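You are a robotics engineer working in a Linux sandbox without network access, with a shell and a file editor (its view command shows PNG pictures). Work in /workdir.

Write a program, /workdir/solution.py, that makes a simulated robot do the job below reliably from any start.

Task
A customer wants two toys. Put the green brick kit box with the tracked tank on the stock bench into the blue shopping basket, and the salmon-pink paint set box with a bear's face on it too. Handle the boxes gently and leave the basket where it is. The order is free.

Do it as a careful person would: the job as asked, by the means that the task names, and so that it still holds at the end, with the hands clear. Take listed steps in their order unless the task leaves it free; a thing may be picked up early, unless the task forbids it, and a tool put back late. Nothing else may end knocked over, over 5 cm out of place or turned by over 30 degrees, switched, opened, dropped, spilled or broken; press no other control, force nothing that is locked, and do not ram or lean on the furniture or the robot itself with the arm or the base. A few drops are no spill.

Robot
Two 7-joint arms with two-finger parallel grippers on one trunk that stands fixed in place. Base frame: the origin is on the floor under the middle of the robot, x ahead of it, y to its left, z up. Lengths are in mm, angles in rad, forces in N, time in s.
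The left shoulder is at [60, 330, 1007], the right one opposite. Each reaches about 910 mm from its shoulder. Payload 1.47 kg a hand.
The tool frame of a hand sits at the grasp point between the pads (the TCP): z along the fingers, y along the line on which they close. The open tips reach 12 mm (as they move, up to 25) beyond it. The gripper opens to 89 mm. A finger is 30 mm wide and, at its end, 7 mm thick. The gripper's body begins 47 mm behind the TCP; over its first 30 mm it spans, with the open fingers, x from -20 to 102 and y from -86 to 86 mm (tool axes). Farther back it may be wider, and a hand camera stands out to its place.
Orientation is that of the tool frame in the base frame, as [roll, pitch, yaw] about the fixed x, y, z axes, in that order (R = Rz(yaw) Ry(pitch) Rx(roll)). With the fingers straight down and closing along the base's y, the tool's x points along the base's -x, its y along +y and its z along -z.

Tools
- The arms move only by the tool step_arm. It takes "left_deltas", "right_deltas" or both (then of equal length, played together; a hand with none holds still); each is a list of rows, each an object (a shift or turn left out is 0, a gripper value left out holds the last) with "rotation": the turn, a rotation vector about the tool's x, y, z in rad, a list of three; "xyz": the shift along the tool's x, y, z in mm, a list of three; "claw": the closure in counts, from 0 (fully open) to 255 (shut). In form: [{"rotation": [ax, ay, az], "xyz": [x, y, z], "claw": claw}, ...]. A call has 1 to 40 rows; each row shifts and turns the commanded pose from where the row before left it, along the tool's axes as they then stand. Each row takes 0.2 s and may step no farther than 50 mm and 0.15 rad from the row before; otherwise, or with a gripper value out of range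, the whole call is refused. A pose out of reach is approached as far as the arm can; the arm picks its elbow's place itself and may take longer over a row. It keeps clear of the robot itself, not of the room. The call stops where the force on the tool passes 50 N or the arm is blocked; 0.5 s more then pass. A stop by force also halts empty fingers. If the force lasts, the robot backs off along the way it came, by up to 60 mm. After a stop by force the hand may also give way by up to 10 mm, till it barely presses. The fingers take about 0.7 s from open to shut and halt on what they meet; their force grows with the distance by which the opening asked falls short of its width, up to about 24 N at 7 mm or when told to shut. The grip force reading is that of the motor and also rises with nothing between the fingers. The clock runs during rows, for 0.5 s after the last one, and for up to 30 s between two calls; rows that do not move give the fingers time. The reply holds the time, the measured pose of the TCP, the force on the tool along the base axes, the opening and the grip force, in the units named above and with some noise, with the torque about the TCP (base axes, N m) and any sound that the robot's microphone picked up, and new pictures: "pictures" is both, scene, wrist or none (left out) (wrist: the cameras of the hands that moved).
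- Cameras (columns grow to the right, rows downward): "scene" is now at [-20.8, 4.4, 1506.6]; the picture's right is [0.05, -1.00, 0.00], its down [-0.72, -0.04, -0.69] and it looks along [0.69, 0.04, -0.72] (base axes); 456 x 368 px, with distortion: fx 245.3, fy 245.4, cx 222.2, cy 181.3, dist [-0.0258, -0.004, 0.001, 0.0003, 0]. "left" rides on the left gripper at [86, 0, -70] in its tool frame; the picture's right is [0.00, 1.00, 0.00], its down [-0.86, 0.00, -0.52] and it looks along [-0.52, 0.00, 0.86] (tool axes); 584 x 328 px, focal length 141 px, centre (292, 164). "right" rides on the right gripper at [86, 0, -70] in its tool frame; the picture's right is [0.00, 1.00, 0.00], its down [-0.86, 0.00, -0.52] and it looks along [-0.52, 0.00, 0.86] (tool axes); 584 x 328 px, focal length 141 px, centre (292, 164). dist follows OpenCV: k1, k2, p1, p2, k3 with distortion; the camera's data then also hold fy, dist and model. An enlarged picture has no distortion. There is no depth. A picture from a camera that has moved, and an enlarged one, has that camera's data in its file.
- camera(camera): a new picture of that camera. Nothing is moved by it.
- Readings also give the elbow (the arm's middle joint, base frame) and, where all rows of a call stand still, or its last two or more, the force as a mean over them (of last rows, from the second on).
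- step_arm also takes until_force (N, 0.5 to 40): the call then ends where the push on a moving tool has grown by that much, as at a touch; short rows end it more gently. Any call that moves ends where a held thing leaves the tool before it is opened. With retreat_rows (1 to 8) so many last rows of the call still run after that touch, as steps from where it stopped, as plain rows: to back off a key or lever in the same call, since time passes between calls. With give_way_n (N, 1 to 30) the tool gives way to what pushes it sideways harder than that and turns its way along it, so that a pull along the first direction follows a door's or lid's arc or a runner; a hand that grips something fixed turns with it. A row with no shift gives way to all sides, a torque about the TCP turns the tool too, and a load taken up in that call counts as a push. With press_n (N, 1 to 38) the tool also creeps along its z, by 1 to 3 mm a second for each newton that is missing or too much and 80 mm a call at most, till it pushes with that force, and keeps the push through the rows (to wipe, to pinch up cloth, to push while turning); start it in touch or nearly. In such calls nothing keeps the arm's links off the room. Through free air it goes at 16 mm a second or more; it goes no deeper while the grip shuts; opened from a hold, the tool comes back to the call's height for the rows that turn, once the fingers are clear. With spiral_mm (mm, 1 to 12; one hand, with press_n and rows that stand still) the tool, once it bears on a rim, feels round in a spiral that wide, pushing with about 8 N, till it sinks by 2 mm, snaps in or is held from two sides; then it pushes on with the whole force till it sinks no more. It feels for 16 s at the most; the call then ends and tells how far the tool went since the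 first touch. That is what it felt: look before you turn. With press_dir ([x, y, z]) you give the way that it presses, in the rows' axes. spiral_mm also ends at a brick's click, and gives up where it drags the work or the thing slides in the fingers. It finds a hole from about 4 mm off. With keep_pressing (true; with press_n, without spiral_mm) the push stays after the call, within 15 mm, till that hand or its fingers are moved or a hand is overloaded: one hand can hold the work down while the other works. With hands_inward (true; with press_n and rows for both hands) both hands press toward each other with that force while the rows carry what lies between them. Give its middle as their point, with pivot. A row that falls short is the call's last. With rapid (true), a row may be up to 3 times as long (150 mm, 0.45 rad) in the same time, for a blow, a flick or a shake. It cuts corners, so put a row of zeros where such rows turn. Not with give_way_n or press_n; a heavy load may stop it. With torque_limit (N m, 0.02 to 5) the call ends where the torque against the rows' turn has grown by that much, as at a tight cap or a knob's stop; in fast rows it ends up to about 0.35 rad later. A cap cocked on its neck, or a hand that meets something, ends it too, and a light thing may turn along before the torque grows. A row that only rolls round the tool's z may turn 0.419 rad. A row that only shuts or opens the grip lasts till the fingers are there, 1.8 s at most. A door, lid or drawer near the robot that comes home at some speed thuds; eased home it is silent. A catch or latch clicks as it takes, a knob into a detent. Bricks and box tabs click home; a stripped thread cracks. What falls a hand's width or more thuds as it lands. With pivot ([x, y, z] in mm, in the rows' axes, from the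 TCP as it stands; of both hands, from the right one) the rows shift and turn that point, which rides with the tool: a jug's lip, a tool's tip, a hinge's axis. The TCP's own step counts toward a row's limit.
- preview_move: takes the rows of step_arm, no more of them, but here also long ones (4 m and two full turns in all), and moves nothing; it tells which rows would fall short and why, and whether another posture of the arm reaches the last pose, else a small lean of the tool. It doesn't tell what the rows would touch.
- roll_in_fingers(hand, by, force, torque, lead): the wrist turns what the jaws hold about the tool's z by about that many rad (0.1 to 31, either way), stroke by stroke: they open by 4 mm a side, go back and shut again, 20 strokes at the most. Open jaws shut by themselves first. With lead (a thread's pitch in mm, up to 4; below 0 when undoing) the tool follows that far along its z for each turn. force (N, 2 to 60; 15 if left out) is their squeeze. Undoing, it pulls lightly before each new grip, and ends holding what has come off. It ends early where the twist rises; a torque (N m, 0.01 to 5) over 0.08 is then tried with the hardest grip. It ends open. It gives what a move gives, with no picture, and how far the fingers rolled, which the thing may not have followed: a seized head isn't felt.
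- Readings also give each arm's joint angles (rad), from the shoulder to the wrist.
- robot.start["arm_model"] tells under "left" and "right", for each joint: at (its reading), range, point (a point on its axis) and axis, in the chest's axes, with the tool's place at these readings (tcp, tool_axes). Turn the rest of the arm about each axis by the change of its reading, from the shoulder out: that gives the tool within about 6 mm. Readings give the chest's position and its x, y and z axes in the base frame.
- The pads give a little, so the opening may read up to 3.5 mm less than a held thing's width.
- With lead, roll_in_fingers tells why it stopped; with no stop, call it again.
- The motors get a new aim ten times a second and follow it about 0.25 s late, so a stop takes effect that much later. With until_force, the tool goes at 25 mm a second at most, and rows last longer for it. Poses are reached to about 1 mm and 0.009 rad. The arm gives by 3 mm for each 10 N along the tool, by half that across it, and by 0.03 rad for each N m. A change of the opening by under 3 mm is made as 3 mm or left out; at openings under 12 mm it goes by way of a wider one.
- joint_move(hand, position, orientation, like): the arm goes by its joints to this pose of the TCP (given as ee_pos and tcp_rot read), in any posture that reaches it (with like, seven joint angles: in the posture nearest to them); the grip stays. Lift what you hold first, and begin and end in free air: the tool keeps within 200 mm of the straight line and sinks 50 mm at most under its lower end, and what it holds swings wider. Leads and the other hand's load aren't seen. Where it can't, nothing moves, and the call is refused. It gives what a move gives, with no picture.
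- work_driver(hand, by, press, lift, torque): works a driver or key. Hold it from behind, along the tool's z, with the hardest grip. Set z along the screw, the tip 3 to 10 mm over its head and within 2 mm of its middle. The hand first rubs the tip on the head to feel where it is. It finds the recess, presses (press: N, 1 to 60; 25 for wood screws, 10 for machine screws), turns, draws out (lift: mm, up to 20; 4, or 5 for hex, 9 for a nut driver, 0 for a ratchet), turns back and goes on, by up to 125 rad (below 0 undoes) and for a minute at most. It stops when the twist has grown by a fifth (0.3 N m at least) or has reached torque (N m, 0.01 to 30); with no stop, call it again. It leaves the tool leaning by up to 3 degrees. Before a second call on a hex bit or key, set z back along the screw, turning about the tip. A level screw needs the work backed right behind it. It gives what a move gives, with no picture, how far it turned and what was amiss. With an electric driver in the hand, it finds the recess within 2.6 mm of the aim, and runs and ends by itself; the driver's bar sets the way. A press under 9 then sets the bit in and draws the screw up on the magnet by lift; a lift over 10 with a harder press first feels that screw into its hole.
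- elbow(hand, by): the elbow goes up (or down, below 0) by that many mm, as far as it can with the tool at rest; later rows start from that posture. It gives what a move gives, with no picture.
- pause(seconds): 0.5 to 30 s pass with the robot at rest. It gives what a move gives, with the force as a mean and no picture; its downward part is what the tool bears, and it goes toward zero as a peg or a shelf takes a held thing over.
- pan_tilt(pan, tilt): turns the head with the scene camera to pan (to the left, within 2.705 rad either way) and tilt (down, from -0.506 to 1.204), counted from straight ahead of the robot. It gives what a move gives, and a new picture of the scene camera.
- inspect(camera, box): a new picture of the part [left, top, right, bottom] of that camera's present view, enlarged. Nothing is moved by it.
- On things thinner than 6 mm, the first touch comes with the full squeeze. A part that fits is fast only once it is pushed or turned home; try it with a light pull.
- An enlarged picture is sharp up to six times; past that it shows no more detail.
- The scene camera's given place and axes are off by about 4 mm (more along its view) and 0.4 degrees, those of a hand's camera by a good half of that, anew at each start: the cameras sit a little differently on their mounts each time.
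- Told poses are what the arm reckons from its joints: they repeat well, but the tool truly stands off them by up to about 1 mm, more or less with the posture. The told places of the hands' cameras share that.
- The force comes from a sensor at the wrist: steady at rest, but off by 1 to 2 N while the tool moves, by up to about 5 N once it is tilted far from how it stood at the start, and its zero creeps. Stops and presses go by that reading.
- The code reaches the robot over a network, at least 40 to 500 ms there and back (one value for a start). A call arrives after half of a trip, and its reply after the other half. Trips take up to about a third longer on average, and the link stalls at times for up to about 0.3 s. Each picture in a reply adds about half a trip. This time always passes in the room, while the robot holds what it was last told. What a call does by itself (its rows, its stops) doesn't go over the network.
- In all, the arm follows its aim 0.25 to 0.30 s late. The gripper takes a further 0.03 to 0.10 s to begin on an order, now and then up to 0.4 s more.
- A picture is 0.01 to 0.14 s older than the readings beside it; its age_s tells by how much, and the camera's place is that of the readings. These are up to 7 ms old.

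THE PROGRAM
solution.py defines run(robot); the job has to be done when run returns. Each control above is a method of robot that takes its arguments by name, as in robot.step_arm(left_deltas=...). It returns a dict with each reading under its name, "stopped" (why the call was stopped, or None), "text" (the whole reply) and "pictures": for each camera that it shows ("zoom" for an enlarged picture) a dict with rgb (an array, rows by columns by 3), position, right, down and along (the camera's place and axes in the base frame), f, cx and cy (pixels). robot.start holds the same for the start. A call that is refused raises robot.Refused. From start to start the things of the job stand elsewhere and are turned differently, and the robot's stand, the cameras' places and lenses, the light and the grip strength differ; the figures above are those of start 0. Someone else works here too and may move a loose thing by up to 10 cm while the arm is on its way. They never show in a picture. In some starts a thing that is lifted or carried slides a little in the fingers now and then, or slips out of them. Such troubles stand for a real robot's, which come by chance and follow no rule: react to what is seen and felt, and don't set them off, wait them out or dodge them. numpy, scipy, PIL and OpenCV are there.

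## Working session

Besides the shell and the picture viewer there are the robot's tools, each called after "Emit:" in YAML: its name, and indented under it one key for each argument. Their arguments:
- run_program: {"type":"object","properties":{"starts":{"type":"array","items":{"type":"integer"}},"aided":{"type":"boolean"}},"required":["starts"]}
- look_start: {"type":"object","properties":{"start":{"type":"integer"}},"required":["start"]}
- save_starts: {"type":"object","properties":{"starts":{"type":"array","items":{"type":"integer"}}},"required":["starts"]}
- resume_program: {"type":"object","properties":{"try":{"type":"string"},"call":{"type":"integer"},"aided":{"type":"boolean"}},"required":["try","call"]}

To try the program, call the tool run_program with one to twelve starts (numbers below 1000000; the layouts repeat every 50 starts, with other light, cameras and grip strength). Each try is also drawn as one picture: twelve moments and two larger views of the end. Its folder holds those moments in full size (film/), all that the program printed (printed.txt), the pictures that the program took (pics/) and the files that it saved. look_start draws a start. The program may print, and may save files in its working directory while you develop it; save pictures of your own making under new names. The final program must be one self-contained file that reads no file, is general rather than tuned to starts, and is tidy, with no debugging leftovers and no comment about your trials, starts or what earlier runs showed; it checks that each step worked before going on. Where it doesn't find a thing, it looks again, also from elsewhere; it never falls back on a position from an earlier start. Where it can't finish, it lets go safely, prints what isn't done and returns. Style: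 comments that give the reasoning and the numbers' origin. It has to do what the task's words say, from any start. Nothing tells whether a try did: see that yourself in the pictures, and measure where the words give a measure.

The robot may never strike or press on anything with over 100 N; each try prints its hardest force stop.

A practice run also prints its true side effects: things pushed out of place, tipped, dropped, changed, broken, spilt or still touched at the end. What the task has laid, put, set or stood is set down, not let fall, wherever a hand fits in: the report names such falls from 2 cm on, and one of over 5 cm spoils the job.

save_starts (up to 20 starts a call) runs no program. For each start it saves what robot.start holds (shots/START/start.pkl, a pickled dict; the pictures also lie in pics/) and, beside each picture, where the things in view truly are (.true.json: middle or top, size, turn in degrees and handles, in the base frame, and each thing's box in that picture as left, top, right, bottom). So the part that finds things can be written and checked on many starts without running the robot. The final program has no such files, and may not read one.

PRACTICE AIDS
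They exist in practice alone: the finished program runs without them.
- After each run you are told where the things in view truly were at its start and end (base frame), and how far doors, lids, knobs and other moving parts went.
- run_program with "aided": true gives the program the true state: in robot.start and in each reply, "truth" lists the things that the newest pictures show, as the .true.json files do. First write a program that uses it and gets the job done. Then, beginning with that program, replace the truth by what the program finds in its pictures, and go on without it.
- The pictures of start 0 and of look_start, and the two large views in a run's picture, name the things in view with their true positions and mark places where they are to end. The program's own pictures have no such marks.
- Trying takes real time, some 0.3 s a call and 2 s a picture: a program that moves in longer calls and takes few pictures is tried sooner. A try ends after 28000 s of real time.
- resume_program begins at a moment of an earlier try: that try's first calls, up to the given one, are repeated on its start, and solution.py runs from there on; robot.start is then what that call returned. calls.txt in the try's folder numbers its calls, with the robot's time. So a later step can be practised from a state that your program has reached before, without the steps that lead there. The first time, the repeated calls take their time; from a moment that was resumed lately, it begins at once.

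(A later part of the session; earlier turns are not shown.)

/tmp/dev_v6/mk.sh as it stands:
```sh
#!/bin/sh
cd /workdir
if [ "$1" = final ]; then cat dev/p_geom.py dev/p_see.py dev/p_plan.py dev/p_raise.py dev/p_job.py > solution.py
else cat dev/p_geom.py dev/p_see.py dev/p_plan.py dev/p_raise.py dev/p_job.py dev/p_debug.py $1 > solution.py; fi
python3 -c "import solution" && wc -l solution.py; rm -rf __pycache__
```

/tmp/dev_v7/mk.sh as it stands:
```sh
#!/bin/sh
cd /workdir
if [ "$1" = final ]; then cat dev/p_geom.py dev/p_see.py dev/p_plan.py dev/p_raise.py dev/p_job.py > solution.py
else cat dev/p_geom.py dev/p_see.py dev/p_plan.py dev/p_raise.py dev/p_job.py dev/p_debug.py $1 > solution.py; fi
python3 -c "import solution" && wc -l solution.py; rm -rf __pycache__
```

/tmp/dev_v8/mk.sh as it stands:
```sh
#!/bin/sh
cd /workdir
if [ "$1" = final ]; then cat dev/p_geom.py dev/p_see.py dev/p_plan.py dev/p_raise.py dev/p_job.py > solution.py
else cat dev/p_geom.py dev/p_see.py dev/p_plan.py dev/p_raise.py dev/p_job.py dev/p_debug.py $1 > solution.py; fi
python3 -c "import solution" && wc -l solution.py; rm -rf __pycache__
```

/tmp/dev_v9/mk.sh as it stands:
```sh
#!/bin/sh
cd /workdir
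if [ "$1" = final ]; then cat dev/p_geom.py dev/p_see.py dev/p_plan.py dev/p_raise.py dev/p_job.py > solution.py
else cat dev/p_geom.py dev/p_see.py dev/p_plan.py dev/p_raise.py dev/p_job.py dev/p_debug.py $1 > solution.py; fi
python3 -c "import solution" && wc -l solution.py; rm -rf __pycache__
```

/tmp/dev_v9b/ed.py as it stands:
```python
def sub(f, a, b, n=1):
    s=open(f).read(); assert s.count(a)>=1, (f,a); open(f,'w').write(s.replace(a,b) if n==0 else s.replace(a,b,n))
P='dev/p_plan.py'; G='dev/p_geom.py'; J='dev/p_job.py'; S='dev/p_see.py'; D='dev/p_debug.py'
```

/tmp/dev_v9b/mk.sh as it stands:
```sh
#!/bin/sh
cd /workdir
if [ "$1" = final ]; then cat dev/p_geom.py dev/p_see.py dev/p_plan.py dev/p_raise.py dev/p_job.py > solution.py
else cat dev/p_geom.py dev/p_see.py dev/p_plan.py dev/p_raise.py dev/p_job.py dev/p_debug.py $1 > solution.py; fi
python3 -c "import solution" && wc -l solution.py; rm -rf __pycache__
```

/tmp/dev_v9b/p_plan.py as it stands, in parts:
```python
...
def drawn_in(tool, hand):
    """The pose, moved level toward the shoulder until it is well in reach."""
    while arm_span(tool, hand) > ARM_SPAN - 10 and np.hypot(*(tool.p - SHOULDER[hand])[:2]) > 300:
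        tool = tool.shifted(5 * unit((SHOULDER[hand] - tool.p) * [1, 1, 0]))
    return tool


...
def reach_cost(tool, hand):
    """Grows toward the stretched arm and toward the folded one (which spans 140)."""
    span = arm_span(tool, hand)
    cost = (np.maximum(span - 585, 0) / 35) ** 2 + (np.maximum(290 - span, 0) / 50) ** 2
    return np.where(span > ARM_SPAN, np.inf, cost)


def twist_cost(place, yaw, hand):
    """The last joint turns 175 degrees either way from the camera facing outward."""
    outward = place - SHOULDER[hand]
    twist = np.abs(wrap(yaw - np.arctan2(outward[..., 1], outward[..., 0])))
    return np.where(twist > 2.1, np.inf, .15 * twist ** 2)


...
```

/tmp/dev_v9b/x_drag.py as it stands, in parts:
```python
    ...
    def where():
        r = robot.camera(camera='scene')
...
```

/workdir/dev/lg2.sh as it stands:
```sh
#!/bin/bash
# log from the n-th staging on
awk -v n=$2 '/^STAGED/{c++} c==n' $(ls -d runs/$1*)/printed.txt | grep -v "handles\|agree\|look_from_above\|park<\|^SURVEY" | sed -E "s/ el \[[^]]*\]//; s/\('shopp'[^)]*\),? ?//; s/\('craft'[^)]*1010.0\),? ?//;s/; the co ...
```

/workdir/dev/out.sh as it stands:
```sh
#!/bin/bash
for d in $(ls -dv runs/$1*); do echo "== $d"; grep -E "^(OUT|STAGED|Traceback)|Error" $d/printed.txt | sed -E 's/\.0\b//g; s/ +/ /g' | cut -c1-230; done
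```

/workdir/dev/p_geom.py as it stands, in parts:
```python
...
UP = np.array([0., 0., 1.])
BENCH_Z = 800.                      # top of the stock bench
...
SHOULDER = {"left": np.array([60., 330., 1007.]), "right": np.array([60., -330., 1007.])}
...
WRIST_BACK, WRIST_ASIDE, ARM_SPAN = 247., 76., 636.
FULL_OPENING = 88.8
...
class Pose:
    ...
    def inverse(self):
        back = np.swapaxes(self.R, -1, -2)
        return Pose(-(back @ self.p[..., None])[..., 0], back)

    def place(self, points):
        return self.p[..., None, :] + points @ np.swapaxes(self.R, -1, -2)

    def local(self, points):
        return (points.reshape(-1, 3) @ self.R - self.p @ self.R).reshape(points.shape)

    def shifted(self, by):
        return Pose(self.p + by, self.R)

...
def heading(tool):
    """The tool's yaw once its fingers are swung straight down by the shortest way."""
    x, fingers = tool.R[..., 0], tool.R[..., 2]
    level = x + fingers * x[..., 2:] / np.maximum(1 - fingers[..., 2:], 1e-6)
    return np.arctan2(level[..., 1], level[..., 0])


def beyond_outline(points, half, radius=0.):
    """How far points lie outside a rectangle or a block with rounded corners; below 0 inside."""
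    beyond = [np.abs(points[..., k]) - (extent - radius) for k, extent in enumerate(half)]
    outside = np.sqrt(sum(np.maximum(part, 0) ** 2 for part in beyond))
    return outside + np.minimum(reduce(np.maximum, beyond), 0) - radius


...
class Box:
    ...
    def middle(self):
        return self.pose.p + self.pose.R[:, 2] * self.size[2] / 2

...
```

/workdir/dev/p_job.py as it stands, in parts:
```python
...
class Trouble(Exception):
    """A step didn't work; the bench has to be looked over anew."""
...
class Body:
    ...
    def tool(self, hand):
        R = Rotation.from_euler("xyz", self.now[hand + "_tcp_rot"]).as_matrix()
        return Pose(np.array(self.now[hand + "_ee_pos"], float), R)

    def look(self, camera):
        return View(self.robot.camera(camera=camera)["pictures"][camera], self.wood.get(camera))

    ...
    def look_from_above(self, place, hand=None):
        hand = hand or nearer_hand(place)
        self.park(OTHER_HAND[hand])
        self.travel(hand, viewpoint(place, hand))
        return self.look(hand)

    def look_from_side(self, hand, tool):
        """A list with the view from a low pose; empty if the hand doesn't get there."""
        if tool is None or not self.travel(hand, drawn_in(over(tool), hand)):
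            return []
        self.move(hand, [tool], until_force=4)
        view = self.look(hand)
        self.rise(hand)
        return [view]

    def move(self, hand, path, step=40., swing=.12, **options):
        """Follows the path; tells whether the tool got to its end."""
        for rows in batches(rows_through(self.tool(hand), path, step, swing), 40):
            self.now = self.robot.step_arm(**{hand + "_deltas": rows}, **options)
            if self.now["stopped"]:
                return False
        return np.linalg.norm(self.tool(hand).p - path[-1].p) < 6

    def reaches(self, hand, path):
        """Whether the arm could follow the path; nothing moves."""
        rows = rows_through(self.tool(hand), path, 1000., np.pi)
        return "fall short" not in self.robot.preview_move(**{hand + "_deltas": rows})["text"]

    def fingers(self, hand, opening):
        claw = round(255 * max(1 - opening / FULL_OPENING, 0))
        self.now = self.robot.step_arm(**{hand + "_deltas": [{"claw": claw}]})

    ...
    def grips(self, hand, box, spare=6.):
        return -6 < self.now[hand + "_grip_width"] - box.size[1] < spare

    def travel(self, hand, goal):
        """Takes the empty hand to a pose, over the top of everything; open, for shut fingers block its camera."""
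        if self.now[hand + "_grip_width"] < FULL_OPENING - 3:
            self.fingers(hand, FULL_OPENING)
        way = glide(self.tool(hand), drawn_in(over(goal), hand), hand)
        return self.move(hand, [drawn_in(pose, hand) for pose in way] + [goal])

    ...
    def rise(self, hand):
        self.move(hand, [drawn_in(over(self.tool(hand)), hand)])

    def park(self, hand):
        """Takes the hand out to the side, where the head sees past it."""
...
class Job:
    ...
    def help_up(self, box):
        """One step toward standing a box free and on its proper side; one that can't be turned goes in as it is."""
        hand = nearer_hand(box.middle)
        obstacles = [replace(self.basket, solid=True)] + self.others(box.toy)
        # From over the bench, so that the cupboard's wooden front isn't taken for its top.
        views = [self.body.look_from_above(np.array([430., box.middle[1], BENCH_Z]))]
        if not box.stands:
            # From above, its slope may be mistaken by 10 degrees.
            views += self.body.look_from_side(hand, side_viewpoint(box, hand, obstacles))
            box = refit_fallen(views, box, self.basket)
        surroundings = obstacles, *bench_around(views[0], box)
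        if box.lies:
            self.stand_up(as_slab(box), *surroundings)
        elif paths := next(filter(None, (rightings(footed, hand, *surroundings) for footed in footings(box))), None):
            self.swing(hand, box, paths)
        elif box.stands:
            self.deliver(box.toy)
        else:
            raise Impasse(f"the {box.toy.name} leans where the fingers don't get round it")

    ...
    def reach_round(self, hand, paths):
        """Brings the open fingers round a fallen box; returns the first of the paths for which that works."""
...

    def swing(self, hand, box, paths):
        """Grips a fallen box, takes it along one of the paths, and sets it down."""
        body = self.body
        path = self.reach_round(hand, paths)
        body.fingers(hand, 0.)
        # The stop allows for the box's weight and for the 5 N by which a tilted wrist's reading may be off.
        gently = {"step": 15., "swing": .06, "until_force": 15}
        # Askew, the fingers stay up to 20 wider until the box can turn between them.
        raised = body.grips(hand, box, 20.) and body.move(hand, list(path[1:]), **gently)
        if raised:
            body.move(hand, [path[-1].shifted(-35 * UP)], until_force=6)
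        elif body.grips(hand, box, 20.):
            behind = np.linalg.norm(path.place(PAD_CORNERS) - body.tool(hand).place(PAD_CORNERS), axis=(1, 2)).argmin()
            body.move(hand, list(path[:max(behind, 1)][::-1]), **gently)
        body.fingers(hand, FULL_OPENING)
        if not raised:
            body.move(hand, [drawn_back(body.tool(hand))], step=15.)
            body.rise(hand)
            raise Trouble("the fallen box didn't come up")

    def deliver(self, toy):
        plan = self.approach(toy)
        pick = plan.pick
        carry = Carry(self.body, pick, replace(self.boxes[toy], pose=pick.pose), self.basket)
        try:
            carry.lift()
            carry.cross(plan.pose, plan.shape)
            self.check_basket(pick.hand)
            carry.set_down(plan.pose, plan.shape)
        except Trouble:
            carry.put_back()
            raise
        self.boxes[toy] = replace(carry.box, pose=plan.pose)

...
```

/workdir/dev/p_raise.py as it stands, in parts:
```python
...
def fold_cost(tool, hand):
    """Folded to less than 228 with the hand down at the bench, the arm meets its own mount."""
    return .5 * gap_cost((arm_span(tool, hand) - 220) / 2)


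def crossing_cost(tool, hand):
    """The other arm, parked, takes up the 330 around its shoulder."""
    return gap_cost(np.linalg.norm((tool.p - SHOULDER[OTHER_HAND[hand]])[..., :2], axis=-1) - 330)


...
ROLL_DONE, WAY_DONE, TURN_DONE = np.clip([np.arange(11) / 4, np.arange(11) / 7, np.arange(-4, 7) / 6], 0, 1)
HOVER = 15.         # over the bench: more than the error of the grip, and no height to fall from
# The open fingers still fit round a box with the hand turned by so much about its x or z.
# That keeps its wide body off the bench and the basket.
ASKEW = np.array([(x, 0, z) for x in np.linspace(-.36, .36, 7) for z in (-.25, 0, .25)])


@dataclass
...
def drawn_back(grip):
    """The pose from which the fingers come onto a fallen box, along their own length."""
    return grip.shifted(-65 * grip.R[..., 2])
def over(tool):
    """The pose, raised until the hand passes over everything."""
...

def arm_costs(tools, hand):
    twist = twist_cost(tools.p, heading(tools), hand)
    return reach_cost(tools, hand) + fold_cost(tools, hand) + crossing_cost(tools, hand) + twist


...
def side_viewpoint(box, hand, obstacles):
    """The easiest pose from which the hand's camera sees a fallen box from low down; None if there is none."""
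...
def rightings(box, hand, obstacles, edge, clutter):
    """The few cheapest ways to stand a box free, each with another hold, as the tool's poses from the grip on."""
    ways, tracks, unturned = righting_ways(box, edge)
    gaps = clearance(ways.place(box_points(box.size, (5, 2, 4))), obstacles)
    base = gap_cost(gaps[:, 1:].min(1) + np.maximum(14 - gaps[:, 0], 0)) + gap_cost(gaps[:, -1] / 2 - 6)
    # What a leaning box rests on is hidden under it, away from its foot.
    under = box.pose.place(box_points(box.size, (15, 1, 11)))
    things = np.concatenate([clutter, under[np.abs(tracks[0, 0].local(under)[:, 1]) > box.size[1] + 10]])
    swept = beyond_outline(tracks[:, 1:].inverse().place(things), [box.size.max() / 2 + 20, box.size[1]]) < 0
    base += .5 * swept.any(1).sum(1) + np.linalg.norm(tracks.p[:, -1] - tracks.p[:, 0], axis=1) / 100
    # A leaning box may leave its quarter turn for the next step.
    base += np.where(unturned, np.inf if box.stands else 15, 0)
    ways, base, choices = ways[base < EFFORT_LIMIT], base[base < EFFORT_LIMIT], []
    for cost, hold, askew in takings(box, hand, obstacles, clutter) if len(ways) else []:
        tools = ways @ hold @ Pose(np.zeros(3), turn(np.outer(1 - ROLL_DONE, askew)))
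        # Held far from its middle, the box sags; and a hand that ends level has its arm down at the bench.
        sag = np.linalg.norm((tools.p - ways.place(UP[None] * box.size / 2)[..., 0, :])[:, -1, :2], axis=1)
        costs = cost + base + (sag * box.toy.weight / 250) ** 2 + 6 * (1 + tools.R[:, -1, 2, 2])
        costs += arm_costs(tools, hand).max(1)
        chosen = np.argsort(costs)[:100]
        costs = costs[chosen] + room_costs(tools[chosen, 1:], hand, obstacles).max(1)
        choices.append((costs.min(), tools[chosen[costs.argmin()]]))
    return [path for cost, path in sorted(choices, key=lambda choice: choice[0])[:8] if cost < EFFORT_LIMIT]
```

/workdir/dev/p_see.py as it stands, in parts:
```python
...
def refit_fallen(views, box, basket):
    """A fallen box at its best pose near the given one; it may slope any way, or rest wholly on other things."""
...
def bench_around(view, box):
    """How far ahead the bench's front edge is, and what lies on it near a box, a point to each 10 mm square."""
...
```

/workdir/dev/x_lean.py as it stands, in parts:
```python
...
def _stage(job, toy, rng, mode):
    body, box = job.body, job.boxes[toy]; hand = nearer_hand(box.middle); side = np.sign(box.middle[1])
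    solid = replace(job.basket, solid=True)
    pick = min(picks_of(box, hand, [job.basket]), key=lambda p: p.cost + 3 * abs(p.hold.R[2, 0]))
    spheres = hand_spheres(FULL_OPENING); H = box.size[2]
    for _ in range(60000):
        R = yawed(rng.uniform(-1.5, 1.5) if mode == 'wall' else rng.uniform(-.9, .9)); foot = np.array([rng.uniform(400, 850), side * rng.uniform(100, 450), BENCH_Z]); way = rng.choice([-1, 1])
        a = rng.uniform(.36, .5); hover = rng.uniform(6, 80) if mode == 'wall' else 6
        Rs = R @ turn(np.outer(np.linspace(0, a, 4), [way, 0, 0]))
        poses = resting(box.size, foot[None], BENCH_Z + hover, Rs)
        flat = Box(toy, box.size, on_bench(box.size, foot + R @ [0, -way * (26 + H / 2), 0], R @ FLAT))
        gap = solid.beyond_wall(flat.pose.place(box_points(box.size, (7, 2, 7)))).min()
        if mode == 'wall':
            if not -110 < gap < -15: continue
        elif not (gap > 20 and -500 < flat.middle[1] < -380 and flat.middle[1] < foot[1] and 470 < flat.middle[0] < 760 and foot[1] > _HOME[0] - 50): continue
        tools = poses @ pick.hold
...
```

```bash
cd /workdir; cp -r dev /tmp/dev_v10a; python3 - <<'E'
import sys; sys.path.insert(0,'dev')
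from ed import *
R='dev/p_raise.py'
sub(R,'''def arm_costs(tools, hand):
    twist = twist_cost(tools.p, heading(tools), hand)
    return reach_cost(tools, hand) + fold_cost(tools, hand) + crossing_cost(tools, hand) + twist
''','''def trunk_cost(tool, hand):
    """With the wrist drawn in between the shoulders, the arm swings its elbow forward and down to the bench."""
    wrist = tool.p - WRIST_BACK * tool.R[..., 2]
    outboard = (wrist[..., 1] - SHOULDER[hand][1]) * np.sign(SHOULDER[hand][1])
    return np.where((wrist[..., 0] < 200) & (outboard < 100), np.inf, 0)


def arm_costs(tools, hand):
    twist = twist_cost(tools.p, heading(tools), hand)
    return twist + sum(cost(tools, hand) for cost in (reach_cost, fold_cost, crossing_cost, trunk_cost))
''')
sub(R,'''HOVER = 15. ''','''HOVER = 20. ''')
sub(R,'''    things = np.concatenate([clutter, under[np.abs(tracks[0, 0].local(under)[:, 1]) > box.size[1] + 10]])
    swept = beyond_outline(tracks[:, 1:].inverse().place(things), [box.size.max() / 2 + 20, box.size[1]]) < 0
''','''    things = np.concatenate([clutter, under[np.abs(tracks[0, 0].local(under)[:, 1]) > box.size[1] / 2]])
    swept = beyond_outline(tracks[:, 3:].inverse().place(things), [box.size.max() / 2 + 20, box.size[1]]) < 0
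''')
sub(J,'''        """A list with the view from a low pose; empty if the hand doesn't get there."""
        if tool is None or not self.travel(hand, drawn_in(over(tool), hand)):
            return []
        self.move(hand, [tool], until_force=4)
        view = self.look(hand)
        self.rise(hand)
        return [view]
''','''        """The view from a low pose, or from as near to it as the hand gets."""
        if self.travel(hand, drawn_in(over(tool), hand)):
            self.move(hand, [tool], until_force=4)
        view = self.look(hand)
        self.park(hand)
        return view
''')
sub(J,'''        views = [self.body.look_from_above(np.array([430., box.middle[1], BENCH_Z]))]
        if not box.stands:
            # From above, its slope may be mistaken by 10 degrees.
            views += self.body.look_from_side(hand, side_viewpoint(box, hand, obstacles))
            box = refit_fallen(views, box, self.basket)
        surroundings = obstacles, *bench_around(views[0], box)
''','''        view = self.body.look_from_above(np.array([430., box.middle[1], BENCH_Z]))
        if not box.stands and (low := side_viewpoint(box, hand, obstacles)) is not None:
            # From above alone, its slope may be mistaken by 10 degrees.
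            box = refit_fallen([view, self.body.look_from_side(hand, low)], box, self.basket)
        surroundings = obstacles, *bench_around(view, box)
''')
a=open(J).read(); i=a.index('    def swing(self'); j=a.index('    def deliver(self')
a=a[:i]+'''    def swing(self, hand, box, paths):
        """Grips a fallen box, takes it along one of the paths, and sets it down."""
        body = self.body
        path = self.reach_round(hand, paths)
        body.fingers(hand, 0.)
        passed = body.swing_through(hand, box, path[1:])
        # Stopped on the way, a box that is already upright stays there; any other goes back.
        upright_enough = body.tool(hand).R[2] @ path.R[-1, 2] > np.cos(.2)
        if not upright_enough:
            body.swing_through(hand, box, path[:passed + 1][::-1])
        raised = body.grips(hand, box) and upright_enough
        if body.grips(hand, box, ASKEW_WIDTH):
            body.move(hand, [body.tool(hand).shifted(-250 * UP)], until_force=6)
        body.fingers(hand, FULL_OPENING)
        if not raised:
            body.move(hand, [drawn_back(body.tool(hand))], step=15.)
            body.rise(hand)
            raise Trouble("the fallen box didn't come up")

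'''+a[j:]
open(J,'w').write(a)
sub(J,'''    def reaches(self, hand, path):''','''    def swing_through(self, hand, box, path):
        """Takes a gripped box from pose to pose while nothing is in its way; tells how many it reached."""
        for k, pose in enumerate(path):
            # The stop allows for the box's weight and for the 10 N with which the shut fingers may bear on the bench.
            if not (self.grips(hand, box, ASKEW_WIDTH) and self.move(hand, [pose], 15., .06, until_force=18)):
                return k
        return len(path)

    def reaches(self, hand, path):''')
sub(R,'''ASKEW = np.array([(x, 0, z) for x in np.linspace(-.36, .36, 7) for z in (-.25, 0, .25)])
''','''ASKEW = np.array([(x, 0, z) for x in np.linspace(-.36, .36, 7) for z in (-.25, 0, .25)])
ASKEW_WIDTH = 20.   # by so much they then stay wider than the box, until it can turn between them
''')
E
dev/mk.sh dev/x_lean.py; grep -n "swing\b" dev/p_debug.py | head
```

```text
1717 solution.py
57:_sw = Job.swing
58:def _swing(job, hand, box, rs):
60:    print('PLAN swing', r.p[0].round(), r.p[-1].round(), np.degrees(np.arcsin(r.R[[0, -1], 2, 0].clip(-1, 1))).round(), 'yaw', np.degrees(np.arctan2(r.R[[0, -1], 0, 1], -r.R[[0, -1], 1, 1])).round())
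62:Job.swing = _swing
```

```bash
cd /workdir; grep -n "STAGED\|^OUT" runs/072_start1040/printed.txt | cut -c1-80; awk '/^OUT/{c++} c==2' runs/072_start1040/printed.txt | grep -v "handles\|agree\|look_from_above\|park<\|^SURVEY" | sed -E 's/ el \[[^]]*\]//; s/\.0\b//g; s/ +/ /g' | uniq | cut -c1-170 | head -24
```

```text
55:STAGED packs green ([497.0, -435.0, 867.0], 6.0, 68) seen [ 500.1 -433.7  873
87:OUT ok  packs green ['leans62'] ([488.0, -343.0, 900.0], 6.0, 0) basket moved
129:STAGED packs green ([543.0, -425.0, 864.0], 12.0, 71) seen [ 543.8 -418.8  8
161:OUT ok  packs green ['leans57'] ([522.0, -333.0, 900.0], 12.0, 0) basket mov
202:STAGED wall green ([507.0, -221.0, 900.0], 6.0, 0) seen [ 509.5 -222.4  900.
203:OUT ok  wall green [] ([507.0, -221.0, 900.0], 6.0, 0) basket moved [0. 0.]
285:STAGED wall salmon ([508.0, 370.0, 905.0], 151.0, 0) seen [505.8 368.6 905. 
286:OUT ok  wall salmon [] ([508.0, 370.0, 905.0], 151.0, 0) basket moved [0. 0.
354:STAGED wall salmon ([550.0, 356.0, 880.0], 108.0, 90) seen [547.  355.5 880.
382:OUT ok  wall salmon ['stands'] ([603.0, 355.0, 905.0], 105.0, 180) basket mo
OUT ok packs green ['leans57'] ([522, -333, 900], 12, 0) basket moved [0. 0.]
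 truth [('brick', [522, -333, 900], 12, 0, 1000), ('shopp', [556, 48, 908], 160, 0, 1016), ('craft', [597, 394, 905], 135, 0, 1010)]
112 508.8 r travel<_stage<_run [525, -336, 1079] F [0.2, -0.1, 0.3] w 88.8 0 q7 -0.2 
113 510 r _stage<_run [525, -335, 1034] F [0.2, 0.1, 0.5] w 88.8 0 q7 -0.2 
114 513.3 r _stage<_run [526, -335, 969] F [0.3, 0.1, 0.2] w 88.8 0.2 q7 -0.2 
115 515.2 r fingers<lift<_stage<_run [525, -335, 969] F [0.7, 1.7, 0.5] w 59.2 27.5 q7 -0.2 
 truth [('brick', [523, -335, 900], 12, 1, 1001), ('shopp', [556, 48, 908], 160, 0, 1016), ('craft', [597, 394, 905], 135, 0, 1010)]
 grip slid [0. 0. 0.] turn 0 low 800 [ 525.4 -335.2 900.3] yaw 11.5 tilt 0 h200
117 517.1 r lift<_stage<_run [525, -336, 983] F [0.6, -0.1, -4] w 59.2 27.2 q7 -0.2 
118 520.7 r lift<_stage<_run [474, -334, 1234] F [0.7, -0.2, -4.2] w 59.2 27.6 q7 -0.2 
 truth [('brick', [472, -334, 1165], 12, 0, 1266), ('shopp', [556, 48, 908], 160, 0, 1016), ('craft', [597, 394, 905], 135, 0, 1010)]
 grip slid [ 0.1 0. -3.1] turn -3.2 low 1060 [ 470.7 -335. 1167.8] yaw 11.9 tilt 3 h200
120 523.4 r cross<_stage<_run [498, -240, 1231] F [0.1, -0.1, -4.3] w 59.2 27.7 q7 0.1 
 truth [('brick', [499, -239, 1162], 6, 3, 1271), ('shopp', [556, 48, 908], 160, 0, 1016), ('craft', [597, 394, 905], 135, 0, 1010)]
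 grip slid [ 0.1 0. -3.1] turn -3.2 low 1065 [ 498.3 -240.2 1165.2] yaw 5.9 tilt 0 h200
122 527.9 r _stage<_run [493, -182, 1030] F [-0.2, -1, -3.4] w 59.2 27.3 q7 0.5 
123 529.2 r fingers<_stage<_run [493, -181, 1030] F [0.4, 0.3, 0.6] w 88.8 0.1 q7 0.5 
124 531 r _stage<_run [492, -167, 1188] F [0.2, 0.2, 0.5] w 88.8 0 q7 0.4 
 truth [('brick', [507, -221, 900], 6, 0, 1000), ('shopp', [556, 48, 908], 161, 0, 1016), ('craft', [597, 394, 905], 135, 0, 1010)]
STAGED wall green ([507, -221, 900], 6, 0) seen [ 509.5 -222.4 900. ] yaw 6.3 tilt 0 h200
```

```bash
cd /workdir; sed -i "s/hover = rng.uniform(6, 80) if mode == 'wall' else 6/hover = 6/; s/^_PLAN = .*/_PLAN = [(BRICK_KIT, 'packs'), (BRICK_KIT, 'wall'), (BRICK_KIT, 'packs'), (PAINT_SET, 'wall'), (PAINT_SET, 'wall')]/" dev/x_lean.py; dev/mk.sh dev/x_lean.py
```

```text
1717 solution.py
```

Emit:
run_program:
  starts: [1024,1033,1038,1044]
  aided: true

```text
start 1024: the program ran to its end; ended at 371 s after 76 calls; force stops 0; side effects: none; picture: runs/073_start1024/film.png
truly, at the start (base frame, mm): brick kit box middle [467.0, -378.0, 900.0], turned 158.0 degrees; shopping basket middle [836.0, -31.0, 908.0], turned -174.0 degrees; craft kit box middle [567.0, 251.0, 905.0], turned -31.0 degrees; right basket handle middle [671.0, -47.0, 1021.0], turned to -0.0 degrees (shut 0.0, open 97.0)
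truly, at the end (base frame, mm): brick kit box middle [483.0, -509.0, 857.0], turned 179.0 degrees; shopping basket middle [836.0, -31.0, 908.0], turned -174.0 degrees; craft kit box middle [567.0, 251.0, 905.0], turned -31.0 degrees
truly, parts that move: right basket handle turns from 0 (shut) to 97 (open) degrees: -0 at the start, -0 to -0 on the way, -0 at the end; left basket handle turns from 0 (shut) to 97 (open) degrees: -0 at the start, -0 to -0 on the way, -0 at the end

start 1033: the program ran to its end; ended at 2565 s after 585 calls; force stops 0; side effects: none; picture: runs/073_start1033/film.png
truly, at the start (base frame, mm): brick kit box middle [824.0, -322.0, 900.0], turned 149.0 degrees; shopping basket middle [650.0, -50.0, 908.0], turned 0.0 degrees; craft kit box middle [736.0, 321.0, 905.0], turned 143.0 degrees; left basket handle middle [484.0, -50.0, 1021.0], turned to -0.0 degrees (shut 0.0, open 97.0)
truly, at the end (base frame, mm): brick kit box middle [657.0, -72.0, 903.0], turned -174.0 degrees; shopping basket middle [651.0, -45.0, 908.0], turned -1.0 degrees; craft kit box middle [415.0, 269.0, 905.0], turned -164.0 degrees
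truly, parts that move: left basket handle turns from 0 (shut) to 97 (open) degrees: -0 at the start, -0 to -0 on the way, -0 at the end; right basket handle turns from 0 (shut) to 97 (open) degrees: -0 at the start, -0 to -0 on the way, -0 at the end; left bench cupboard door turns from 0 (shut) to 108 (open) degrees: 0 at the start, 0 to 0 on the way, 0 at the end; scanner power switch turns from 8 (shut) to -8 (open) degrees: -8 at the start, -8 to -8 on the way, -8 at the end; top bench drawer unit drawer slides from 0 (shut) to 475 (open) mm: 0 at the start, 0 to 0 on the way, 0 at the end; second bench drawer unit drawer slides from 0 (shut) to 475 (open) mm: 0 at the start, 0 to 0 on the way, 0 at the end; third bench drawer unit drawer slides from 0 (shut) to 475 (open) mm: 0 at the start, 0 to 0 on the way, 0 at the end

start 1038: the program ran to its end; ended at 1728 s after 407 calls; force stops 0; side effects: none; picture: runs/073_start1038/film.png
truly, at the start (base frame, mm): brick kit box middle [631.0, -358.0, 900.0], turned 154.0 degrees; shopping basket middle [700.0, -100.0, 908.0], turned 0.0 degrees; craft kit box middle [892.0, 207.0, 905.0], turned -168.0 degrees; left basket handle middle [534.0, -100.0, 1021.0], turned to -0.0 degrees (shut 0.0, open 97.0)
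truly, at the end (base frame, mm): brick kit box middle [700.0, -140.0, 903.0], turned 1.0 degrees; shopping basket middle [700.0, -104.0, 908.0], turned 1.0 degrees; craft kit box middle [453.0, 119.0, 905.0], turned 172.0 degrees
truly, parts that move: left basket handle turns from 0 (shut) to 97 (open) degrees: -0 at the start, -0 to -0 on the way, -0 at the end; right basket handle turns from 0 (shut) to 97 (open) degrees: -0 at the start, -0 to -0 on the way, -0 at the end; top bench drawer unit drawer slides from 0 (shut) to 475 (open) mm: 0 at the start, 0 to 0 on the way, 0 at the end; second bench drawer unit drawer slides from 0 (shut) to 475 (open) mm: 0 at the start, 0 to 0 on the way, 0 at the end; third bench drawer unit drawer slides from 0 (shut) to 475 (open) mm: 0 at the start, 0 to 0 on the way, 0 at the end

start 1044: the program ran to its end; ended at 2213 s after 571 calls; force stops 0; side effects: pipe green was pushed out of place; picture: runs/073_start1044/film.png
truly, at the start (base frame, mm): brick kit box middle [715.0, -256.0, 900.0], turned 6.0 degrees; shopping basket middle [726.0, 12.0, 908.0], turned -173.0 degrees; craft kit box middle [578.0, 342.0, 905.0], turned 64.0 degrees; right basket handle middle [561.0, -7.0, 1021.0], turned to -0.0 degrees (shut 0.0, open 97.0)
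truly, at the end (base frame, mm): brick kit box middle [728.0, -24.0, 903.0], turned 7.0 degrees; shopping basket middle [728.0, 12.0, 908.0], turned -173.0 degrees; craft kit box middle [421.0, 283.0, 905.0], turned 22.0 degrees
truly, parts that move: right basket handle turns from 0 (shut) to 97 (open) degrees: -0 at the start, -0 to -0 on the way, -0 at the end; left basket handle turns from 0 (shut) to 97 (open) degrees: -0 at the start, -0 to -0 on the way, -0 at the end; scanner power switch turns from 8 (shut) to -8 (open) degrees: -8 at the start, -8 to -8 on the way, -8 at the end; top bench drawer unit drawer slides from 0 (shut) to 475 (open) mm: 0 at the start, 0 to 0 on the way, 0 at the end; second bench drawer unit drawer slides from 0 (shut) to 475 (open) mm: 0 at the start, 0 to 0 on the way, 0 at the end; third bench drawer unit drawer slides from 0 (shut) to 475 (open) mm: 0 at the start, 0 to 0 on the way, 0 at the end
```

```bash
cd /workdir; dev/out.sh 073
```

```text
== runs/073_start1024
STAGED packs green ([483, -509, 857], 179, 90) seen [ 488.4 -514.5 854.9] yaw -87.5 tilt 80 h280
OUT BAD packs green ["leans80:fingers don't get round it", "leans81:fingers don't get round it", "leans77:fingers don't get round it"] ([483, -509, 857], 179, 90) basket moved [0. 0.]
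== runs/073_start1033
STAGED packs green ([600, -449, 860], 154, 79) seen [ 596.8 -454.8 860. ] yaw -114 tilt 77 h280
OUT ok packs green ['leans77'] ([748, -298, 900], -176, 0) basket moved [0. 0.]
STAGED wall green ([625, -273, 830], 180, 90) seen [ 622.1 -274.3 830. ] yaw -0.6 tilt 90 h200
OUT ok wall green ["flat:e fallen box doesn't slide", 'flat', 'flat'] ([461, -263, 900], 176, 180) basket moved [1. 7.]
STAGED packs green ([687, -441, 858], -166, 102) seen [ 687.3 -444.5 854. ] yaw 15 tilt 76 h200
OUT ok packs green ['leans76'] ([668, -297, 900], -167, 180) basket moved [1. 7.]
STAGED wall salmon ([573, 188, 826], -180, 90) seen [571.3 186.2 826.5] yaw -0.2 tilt 90 h210
OUT ok wall salmon ['flat', 'flat', 'flat'] ([410, 212, 905], -169, 180) basket moved [1. 6.]
STAGED wall salmon ([582, 214, 826], -132, 90) seen [578.8 210.6 826.5] yaw 46.7 tilt 90 h210
OUT ok wall salmon ['flat:down behind the fallen box', 'flat:down behind the fallen box', "flat:e fallen box doesn't slide", "flat:e fallen box doesn't slide", 'flat', 'flat', 'flat'] ([415, 269, 905], -164, 0) basket moved [1. 5.
== runs/073_start1038
STAGED packs green ([516, -493, 856], -171, 75) seen [ 511.2 -485.9 866.2] yaw 7.3 tilt 113 h200
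OUT ok packs green ['leans113'] ([477, -349, 900], 161, 0) basket moved [0. 0.]
OUT no staging wall
STAGED packs green ([567, -486, 850], -160, 90) seen [ 573.2 -507.7 830. ] yaw 14.1 tilt 90 h200
OUT ok packs green ['flat', 'stands'] ([648, -401, 910], 18, 176) basket moved [0. 0.]
STAGED wall salmon ([600, 127, 826], -179, 90) seen [601.3 129.3 826.5] yaw 0.1 tilt 90 h210
OUT ok wall salmon ['flat', 'flat', 'flat', 'flat'] ([462, 138, 905], 169, 0) basket moved [ 0. -1.]
STAGED wall salmon ([499, 122, 826], -166, 90) seen [500.7 123.5 826.5] yaw 13.8 tilt 90 h210
OUT ok wall salmon ['flat', 'flat'] ([453, 119, 905], 172, 0) basket moved [ 0. -4.]
== runs/073_start1044
STAGED packs green ([652, -415, 861], 13, 76) seen [ 654. -413.9 855.8] yaw 15 tilt 74 h200
OUT ok packs green ["leans74: fallen box didn't come up", "leans75: fallen box didn't come up", "leans75: fallen box didn't come up", 'leans76'] ([428, -249, 900], 6, 0) basket moved [0. 0.]
STAGED wall green ([545, -269, 926], -51, 28) seen [ 548.6 -264.2 903.8] yaw -48.6 tilt 23 h200
OUT ok wall green ['leans23'] ([439, -309, 900], -22, 0) basket moved [2. 1.]
STAGED packs green ([568, -356, 865], 40, 68) seen [ 570.2 -355.2 861.3] yaw 38.1 tilt 71 h200
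OUT ok packs green ['leans71'] ([429, -288, 900], 13, 0) basket moved [2. 1.]
STAGED wall salmon ([536, 245, 826], 32, 90) seen [538.7 248.3 826.5] yaw 32.5 tilt 90 h210
OUT ok wall salmon ['flat', 'flat', 'flat'] ([417, 230, 905], 8, 180) basket moved [2. 0.]
STAGED wall salmon ([592, 246, 826], 67, 90) seen [594.4 247.6 826.5] yaw 67.4 tilt 90 h210
OUT ok wall salmon ["flat:e fallen box doesn't slide", 'flat', 'flat', 'flat'] ([421, 283, 905], 22, 0) basket moved [2. 0.]
```

```bash
cd /workdir; dev/lg2.sh 073_start1024 1 30 | grep "PLAN\|truth" | uniq | head -12; echo -----; dev/lg2.sh 073_start1038 2 40 | grep -v "travel<\|rise<"; echo -----; dev/lg2.sh 073_start1044 1 34 | grep -v "travel<\|rise<"
```

```text
 truth [('brick', [483, -509, 857], 179, 90, 887), ]
PLAN refit 2 [ 482.4 -511.1 854.5] yaw -91.8 tilt 90 h280 z 823-886
PLAN rightings [ 482.4 -511.1 854.5] yaw -1.8 tilt 89 h200 right 0
PLAN rightings [ 482.4 -511.1 854.5] yaw 88.2 tilt 90 h280 right 0
PLAN rightings [ 482.4 -511.1 854.5] yaw -91.8 tilt 90 h280 right 0
PLAN rightings [ 482.4 -511.1 854.5] yaw 178.2 tilt 91 h200 right 0
 truth [('brick', [483, -509, 857], 179, 90, 887), ]
PLAN refit 2 [ 481.8 -513. 852.7] yaw -91.8 tilt 90 h280 z 820-885
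PLAN rightings [ 481.8 -513. 852.7] yaw -1.8 tilt 89 h200 right 0
PLAN rightings [ 481.8 -513. 852.7] yaw -91.8 tilt 90 h280 right 0
PLAN rightings [ 481.8 -513. 852.7] yaw 88.2 tilt 90 h280 right 0
PLAN rightings [ 481.8 -513. 852.7] yaw 178.2 tilt 91 h200 right 0
-----
STAGED packs green ([567, -486, 850], -160, 90) seen [ 573.2 -507.7 830. ] yaw 14.1 tilt 90 h200
 truth [('brick', [567, -486, 850], -160, 90, 901), ]
104 460.8 r look_from_side<help_up<adv [336, -644, 889] F [1.6, -0.1, 0.4] w 88.9 0 q7 -2 
 truth [('brick', [567, -486, 850], -160, 90, 901), ]
PLAN refit 2 [ 566.2 -483. 852.1] yaw 21 tilt 92 h200 z 800-904
PLAN rightings [ 566.2 -483. 852.1] yaw -69.2 tilt 82 h280 right 8
PLAN swing [ 470. -564. 868.] [ 758. -358. 1080.] [ 0. 15.] yaw [-83. -12.]
112 487.6 r reach_round<swing<_swing<h [410, -570, 893] F [1.6, -0.4, 0.9] w 88.9 0.1 q7 -1 
113 490.8 r reach_round<swing<_swing<h [469, -563, 867] F [-0.5, -1.6, 2] w 89.7 0.8 q7 -1.1 
114 492.6 r fingers<swing<_swing<help_ [471, -562, 869] F [2, 0.4, 4.5] w 64.4 27.5 q7 -1.1 
115 498.3 r swing_through<swing<_swing [520, -570, 969] F [1.1, -0.5, -2.5] w 62 26.4 q7 -0.4 
116 503.1 r swing_through<swing<_swing [592, -547, 1036] F [1.1, -0.2, -3] w 61.6 25.8 q7 0.1 
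117 508.7 r swing_through<swing<_swing [671, -492, 1076] F [0.9, -0.2, -3.5] w 61.6 24.1 q7 0.4 
118 513.6 r swing_through<swing<_swing [741, -410, 1084] F [-1.6, -0.3, 4.1] w 61.2 23.7 q7 0.5 
119 515.5 r swing_through<swing<_swing [748, -394, 1081] F [1.4, -1.2, 4.7] w 60.1 25.7 q7 0.4 
120 516.8 r swing_through<swing<_swing [754, -376, 1080] F [-1, -2.1, 3.4] w 59.7 25.8 q7 0.3 
121 518.2 r swing_through<swing<_swing [757, -359, 1080] F [-1.4, -2.2, 3.5] w 59.3 25.7 q7 0.2 
122 519 r swing_through<swing<_swing [758, -358, 1080] F [-1.3, -2.5, 2.9] w 59.3 25.3 q7 0.2 
123 519.8 r swing_through<swing<_swing [758, -357, 1080] F [-0.4, -2, 3.1] w 59.3 25.1 q7 0.2 
124 520.6 r swing_through<swing<_swing [758, -359, 1080] F [-0.8, -1.3, 1.4] w 59.3 25.5 q7 0.2 
125 521.8 r swing<_swing<help_up<advan [758, -359, 1080] F [-0.1, -0.8, -0.8] w 59.3 24.7 q7 0.2 stopped in row 1 (right hand): the force on the tool 
126 523.8 r fingers<swing<_swing<help_ [758, -358, 1079] F [0.6, -0.4, 0.4] w 88.9 0.1 q7 0.2 
 truth [('brick', [727, -348, 940], 78, 90, 1080), ]
PLAN rightings [ 727.6 -350.3 940. ] yaw -11.3 tilt 0 h280 right 8
PLAN swing [ 647. -334. 940.] [ 657. -400. 1002.] [90. 0.] yaw [ 9. 17.]
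140 587.9 r reach_round<swing<_swing<h [583, -345, 939] F [1.6, -0.6, 1.4] w 88.9 0.1 q7 -1 
141 591.1 r reach_round<swing<_swing<h [648, -334, 941] F [1.8, -0.5, 1.3] w 88.9 0 q7 -1 
142 592.8 r fingers<swing<_swing<help_ [647, -334, 940] F [1.5, -2.1, 1.5] w 69.4 25 q7 -1 
143 595 r swing_through<swing<_swing [636, -348, 960] F [0.8, -0.8, -0.2] w 63.6 22.8 q7 -1 
144 596.8 r swing_through<swing<_swing [626, -360, 960] F [1.8, -0.4, -1.5] w 62.4 25.5 q7 -1 
145 598 r swing_through<swing<_swing [616, -373, 960] F [1.3, -0.4, -0.7] w 62 25 q7 -1 
146 599.3 r swing_through<swing<_swing [605, -387, 960] F [1.7, -0.4, -0.9] w 62 24.4 q7 -1 
147 602.2 r swing_through<swing<_swing [599, -398, 1003] F [1.1, -0.9, 0] w 60.8 26.7 q7 -0.8 
148 604.1 r swing_through<swing<_swing [599, -410, 1032] F [1.4, -0.9, -2.7] w 59.7 24.9 q7 -0.7 
149 605.7 r swing_through<swing<_swing [601, -416, 1047] F [0.9, -0.1, -3.6] w 59.7 23.8 q7 -0.6 
150 607.4 r swing_through<swing<_swing [618, -411, 1048] F [0.5, -0.3, -3.9] w 59.7 23.5 q7 -0.6 
151 609.1 r swing_through<swing<_swing [637, -408, 1032] F [0.4, -0.3, -4] w 59.7 23.5 q7 -0.8 
-----
STAGED packs green ([652, -415, 861], 13, 76) seen [ 654. -413.9 855.8] yaw 15 tilt 74 h200
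 truth [('brick', [652, -415, 861], 13, 76, 923), ]
 37 179.7 r look_from_side<help_up<adv [419, -549, 890] F [0, -0.7, 1.2] w 88.9 0 q7 -2.1 
 truth [('brick', [652, -415, 861], 13, 76, 923), ]
PLAN refit 2 [ 652.2 -414.6 858.9] yaw 12.8 tilt 76 h200 z 800-918
PLAN rightings [ 652.2 -414.6 858.9] yaw 12.8 tilt 76 h200 right 8
PLAN swing [ 611. -504. 880.] [ 487. -314. 1000.] [ 5. 30.] yaw [-4. 13.]
 45 202.9 r reach_round<swing<_swing<h [592, -561, 903] F [0.3, -0.9, 0.8] w 88.9 0.1 q7 -0.8 
 46 205.9 r reach_round<swing<_swing<h [607, -514, 886] F [0.8, 0.9, 2.9] w 88.5 0.1 q7 -0.9 stopped in row 2 (right hand): the force on the tool chan
 47 207.4 r reach_round<swing<_swing<h [591, -564, 902] F [0.3, -0.9, 0.9] w 88.9 0 q7 -0.8 
 51 222.2 r reach_round<swing<_swing<h [651, -547, 906] F [0.4, -1.2, 1.1] w 88.9 0 q7 -0.7 
 52 225.3 r reach_round<swing<_swing<h [666, -500, 885] F [0.2, -0.1, 2.4] w 88.9 0 q7 -0.7 stopped in row 2 (right hand): the force on the tool chang
 53 226.8 r reach_round<swing<_swing<h [652, -546, 906] F [0.5, -1.1, 0.9] w 88.9 0.1 q7 -0.7 
 57 240.2 r reach_round<swing<_swing<h [608, -562, 910] F [0.4, -1.3, 0.8] w 88.9 0.1 q7 -0.6 
 58 243.5 r reach_round<swing<_swing<h [611, -510, 885] F [0.5, -0.8, 1.1] w 88.9 0.1 q7 -0.8 stopped in row 2 (right hand): the force on the tool cha
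 59 244.9 r reach_round<swing<_swing<h [609, -562, 910] F [-0.1, -1.1, 0.7] w 88.9 0.1 q7 -0.6 
 63 258.3 r reach_round<swing<_swing<h [550, -578, 907] F [0, -0.9, 1.4] w 88.9 0.1 q7 -0.8 
 64 261.5 r reach_round<swing<_swing<h [551, -517, 883] F [0.1, -0.9, 1.1] w 88.9 0 q7 -0.9 
 65 263.3 r fingers<swing<_swing<help_ [552, -517, 890] F [0, -1.4, 12.6] w 60.5 27.7 q7 -0.9 
 66 267.5 r swing_through<swing<_swing [535, -489, 945] F [-0.3, -1.3, -1.6] w 60.5 27 q7 -0.9 
 67 271.5 r swing_through<swing<_swing [551, -516, 891] F [0.5, -0.4, 2.7] w 60.5 27 q7 -0.9 stopped in row 6 (right hand): the force on the tool chan
 68 272.6 r swing<_swing<help_up<advan [551, -517, 890] F [1.5, 0.2, 2.2] w 60.5 26.9 q7 -0.9 stopped in row 1 (right hand): the force on the tool cha
 69 274.3 r fingers<swing<_swing<help_ [551, -517, 890] F [0.1, -0.7, 1] w 88.9 0 q7 -0.9 
 70 276 r swing<_swing<help_up<advan [549, -578, 911] F [0.1, -0.9, 0.9] w 88.9 0 q7 -0.8 
Looking again the fallen box didn't come up
```

```bash
cd /workdir; dev/lg2.sh 073_start1033 5 70 | grep -v "travel<\|rise<\|look_from_side\|push 45\|fingers<" | sed -E "s/\('brick'[^)]*\),? ?//" | uniq | head -40
```

```text
STAGED wall salmon ([582, 214, 826], -132, 90) seen [578.8 210.6 826.5] yaw 46.7 tilt 90 h210
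 truth [('craft', [582, 214, 826], -132, 90, 853)]
PLAN refit 2 [579.7 214.5 827.7] yaw 48.1 tilt 90 h210 z 800-855
PLAN push [579.7 214.5 826.5] yaw 48.1 tilt 0 h53 edge 302 now inf push 22.2 (array([710.2, 146.9, 858.1]), array([578.5, 198.5, 858.1]), array([-41.9
422 1794.8 l push<stand_up<help_up<adva [712, 150, 1026] F [-0.1, 1.2, -0.5] w 59.7 0.1 q7 -1.3 stopped in row 2 (left hand): the force on the tool ch
Looking again the fingers don't get down behind the fallen box
 truth [('craft', [582, 214, 826], -132, 90, 853)]
PLAN refit 2 [578.7 215.7 828.7] yaw 47.9 tilt 90 h210 z 800-857
PLAN push [578.7 215.7 826.5] yaw 47.9 tilt 0 h53 edge 301 now inf push 22.1 (array([709.1, 147.9, 858.1]), array([577.5, 199.8, 858.1]), array([-42.1
444 1891 l push<stand_up<help_up<adva [709, 151, 1019] F [-0.4, 1.3, -0.2] w 59.7 0 q7 -1.3 stopped in row 2 (left hand): the force on the tool change
Looking again the fingers don't get down behind the fallen box
 truth [('craft', [582, 214, 826], -132, 90, 853)]
PLAN refit 2 [579.7 216. 827.7] yaw 47.9 tilt 90 h210 z 800-855
PLAN push [579.7 216. 826.5] yaw 47.9 tilt 0 h53 edge 301 now inf push 21.2 (array([711.4, 149.6, 858.1]), array([534.5, 242.6, 858.1]), array([-42.1,
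466 1991.7 l push<stand_up<help_up<adva [711, 150, 859] F [-0.2, -0.5, -0.4] w 59.7 0 q7 -1.9 
467 1996.2 l push<stand_up<help_up<adva [642, 191, 860] F [-0.4, -0.4, -0.4] w 59.7 0.1 q7 -2.4 stopped in row 3 (left hand): the force on the tool ch
468 2005.1 l push<stand_up<help_up<adva [641, 191, 1061] F [-0.3, -0.2, -0.5] w 59.7 0.1 q7 -1.3 
Looking again the fallen box doesn't slide
 truth [('craft', [524, 244, 826], -130, 90, 853)]
PLAN refit 2 [521.5 244.1 827. ] yaw 48.9 tilt 90 h210 z 800-854
PLAN push [521.5 244.1 826.5] yaw 48.9 tilt 0 h53 edge 302 now inf push 19.4 (array([645.8, 170.2, 858.1]), array([565.9, 232. , 858.1]), array([-41.1
490 2114.2 l push<stand_up<help_up<adva [646, 170, 858] F [-0.3, -0.3, -0.5] w 59.7 0.1 q7 -2.2 
491 2118.5 l push<stand_up<help_up<adva [588, 217, 860] F [-0.7, -0.4, -0.7] w 59.7 0.2 q7 -2.4 stopped in row 4 (left hand): the force on the tool ch
492 2127.3 l push<stand_up<help_up<adva [588, 218, 1061] F [-0.2, -0.3, -0.5] w 59.7 0.1 q7 -1.4 
Looking again the fallen box doesn't slide
 truth [('craft', [477, 276, 826], -128, 90, 853)]
PLAN refit 2 [475.7 276.2 826.6] yaw 51.3 tilt 90 h210 z 800-853
PLAN push [475.7 276.2 826.5] yaw 51.3 tilt 0 h53 edge 295 now inf push 14.5 (array([587.4, 186.9, 853.4]), array([532.7, 230.6, 853.4]), array([-38.7
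514 2237.5 l push<stand_up<help_up<adva [588, 187, 854] F [-0.1, -0.5, -0.3] w 59.7 0.1 q7 -1.4 
515 2241.2 l push<stand_up<help_up<adva [534, 230, 853] F [1.2, -1.5, 3.2] w 60 0.4 q7 -1.7 
516 2250.1 l push<stand_up<help_up<adva [532, 230, 1052] F [-0.3, -0.3, -0.5] w 59.7 0.1 q7 -1.1 
 truth [('craft', [437, 308, 826], -128, 90, 853)]
PLAN refit 2 [433.2 309.9 827.3] yaw 50.6 tilt 90 h210 z 800-855
PLAN push [433.2 309.9 826.5] yaw 50.6 tilt 0 h53 edge 294 now inf push 8.4 (array([555.7, 358.2, 843. ]), array([449.6, 247.9, 843. ]), array([50.6, 
```

```bash
cd /workdir; cat dev/t_lean.py | head -40; cat dev/base.py
```

```text
import sys,pickle,glob,numpy as np,cv2
sys.path.insert(0,'/workdir')
src=''.join(open(f'/workdir/dev/{n}.py').read() for n in ('p_geom','p_see','p_plan','p_raise','p_job'))
exec(src)
np.set_printoptions(precision=1,suppress=True)
def load(run):
    L=pickle.load(open(glob.glob(f'/workdir/runs/{run}*/log2.pkl')[0],'rb'))
    return [(e['tag'],cam,p,e) for e in L for cam,p in e['pictures'].items() if e['n']>0]
def proj(p,pts):
    d=pts-np.array(p['position']); z=d@p['along']
    return np.stack([p['cx']+p['f']*(d@p['right'])/z,p['cy']+p['f']*(d@p['down'])/z],-1)
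def draw(p,boxes,S=3,half=80):
    im=cv2.resize(np.ascontiguousarray(p['rgb']),None,fx=S,fy=S,interpolation=cv2.INTER_CUBIC)
    for b,c in boxes:
        q=proj(p,b.corners)*S
        for i in range(8):
            for k in (1,2,4):
                if not i&k: cv2.line(im,tuple(q[i].astype(int)),tuple(q[i|k].astype(int)),c,1,cv2.LINE_AA)
    m=(proj(p,boxes[0][0].middle[None])[0]*S).astype(int); h=half*S
    im=np.pad(im,((h,h),(h,h),(0,0))); m=np.clip(m,0,[im.shape[1]-2*h,im.shape[0]-2*h])
    return im[m[1]:m[1]+2*h,m[0]:m[0]+2*h]
def save(rows,f): cv2.imwrite(f,np.vstack([np.hstack(r) for r in rows])[...,::-1])
import numpy as np, cv2, pickle
from scipy.spatial.transform import Rotation as Rot

def pose_of(r, hand):
    return np.array(r[hand+'_ee_pos'], float), Rot.from_euler('xyz', r[hand+'_tcp_rot']).as_matrix()

def rows_to(p0, R0, p1, R1, step=40., turn=0.12, n=None):
    rv = Rot.from_matrix(R0.T @ R1).as_rotvec()
    if n is None:
        n = max(1, int(np.ceil(max(np.linalg.norm(p1-p0)/step, np.linalg.norm(rv)/turn))))
    rows=[]; R=R0
    for i in range(n):
        rows.append({'xyz': (R.T@(p1-p0)/n).tolist(), 'rotation': (rv/n).tolist()})
        R = R @ Rot.from_rotvec(rv/n).as_matrix()
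    return rows

def tool(yaw, tilt):
    # camera side (tool x) toward yaw, fingers leaning toward yaw by tilt
    u=np.array([np.cos(yaw),np.sin(yaw),0]); up=np.array([0,0,1.])
    z=np.sin(tilt)*u-np.cos(tilt)*up; x=np.cos(tilt)*u+np.sin(tilt)*up
    return np.column_stack([x,np.cross(z,x),z])

class B:
    def __init__(s, robot):
        s.robot=robot; s.r=robot.start
    def go(s, hand, p, R=None, step=40., turn=0.12, **kw):
        p0,R0=pose_of(s.r,hand)
        rows=rows_to(p0,R0,np.array(p,float),R0 if R is None else R,step,turn)
        while rows:
            s.r=s.robot.step_arm(**{hand+'_deltas':rows[:40]},**kw); rows=rows[40:]
            if s.r['stopped']: print('STOP',s.r['stopped']); break
        return s.r
    def claw(s,hand,c,n=1):
        s.r=s.robot.step_arm(**{hand+'_deltas':[{'claw':c}]*n}); return s.r
    def show(s,hand,tag=''):
        r=s.r
        print(tag, 't',r['clock'],'p',r[hand+'_ee_pos'],'F',r[hand+'_wrist_force'],'T',r[hand+'_ft_torque'],'w',r[hand+'_grip_width'],'ff',r[hand+'_finger_force'],'q',r[hand+'_joint angles'])
```

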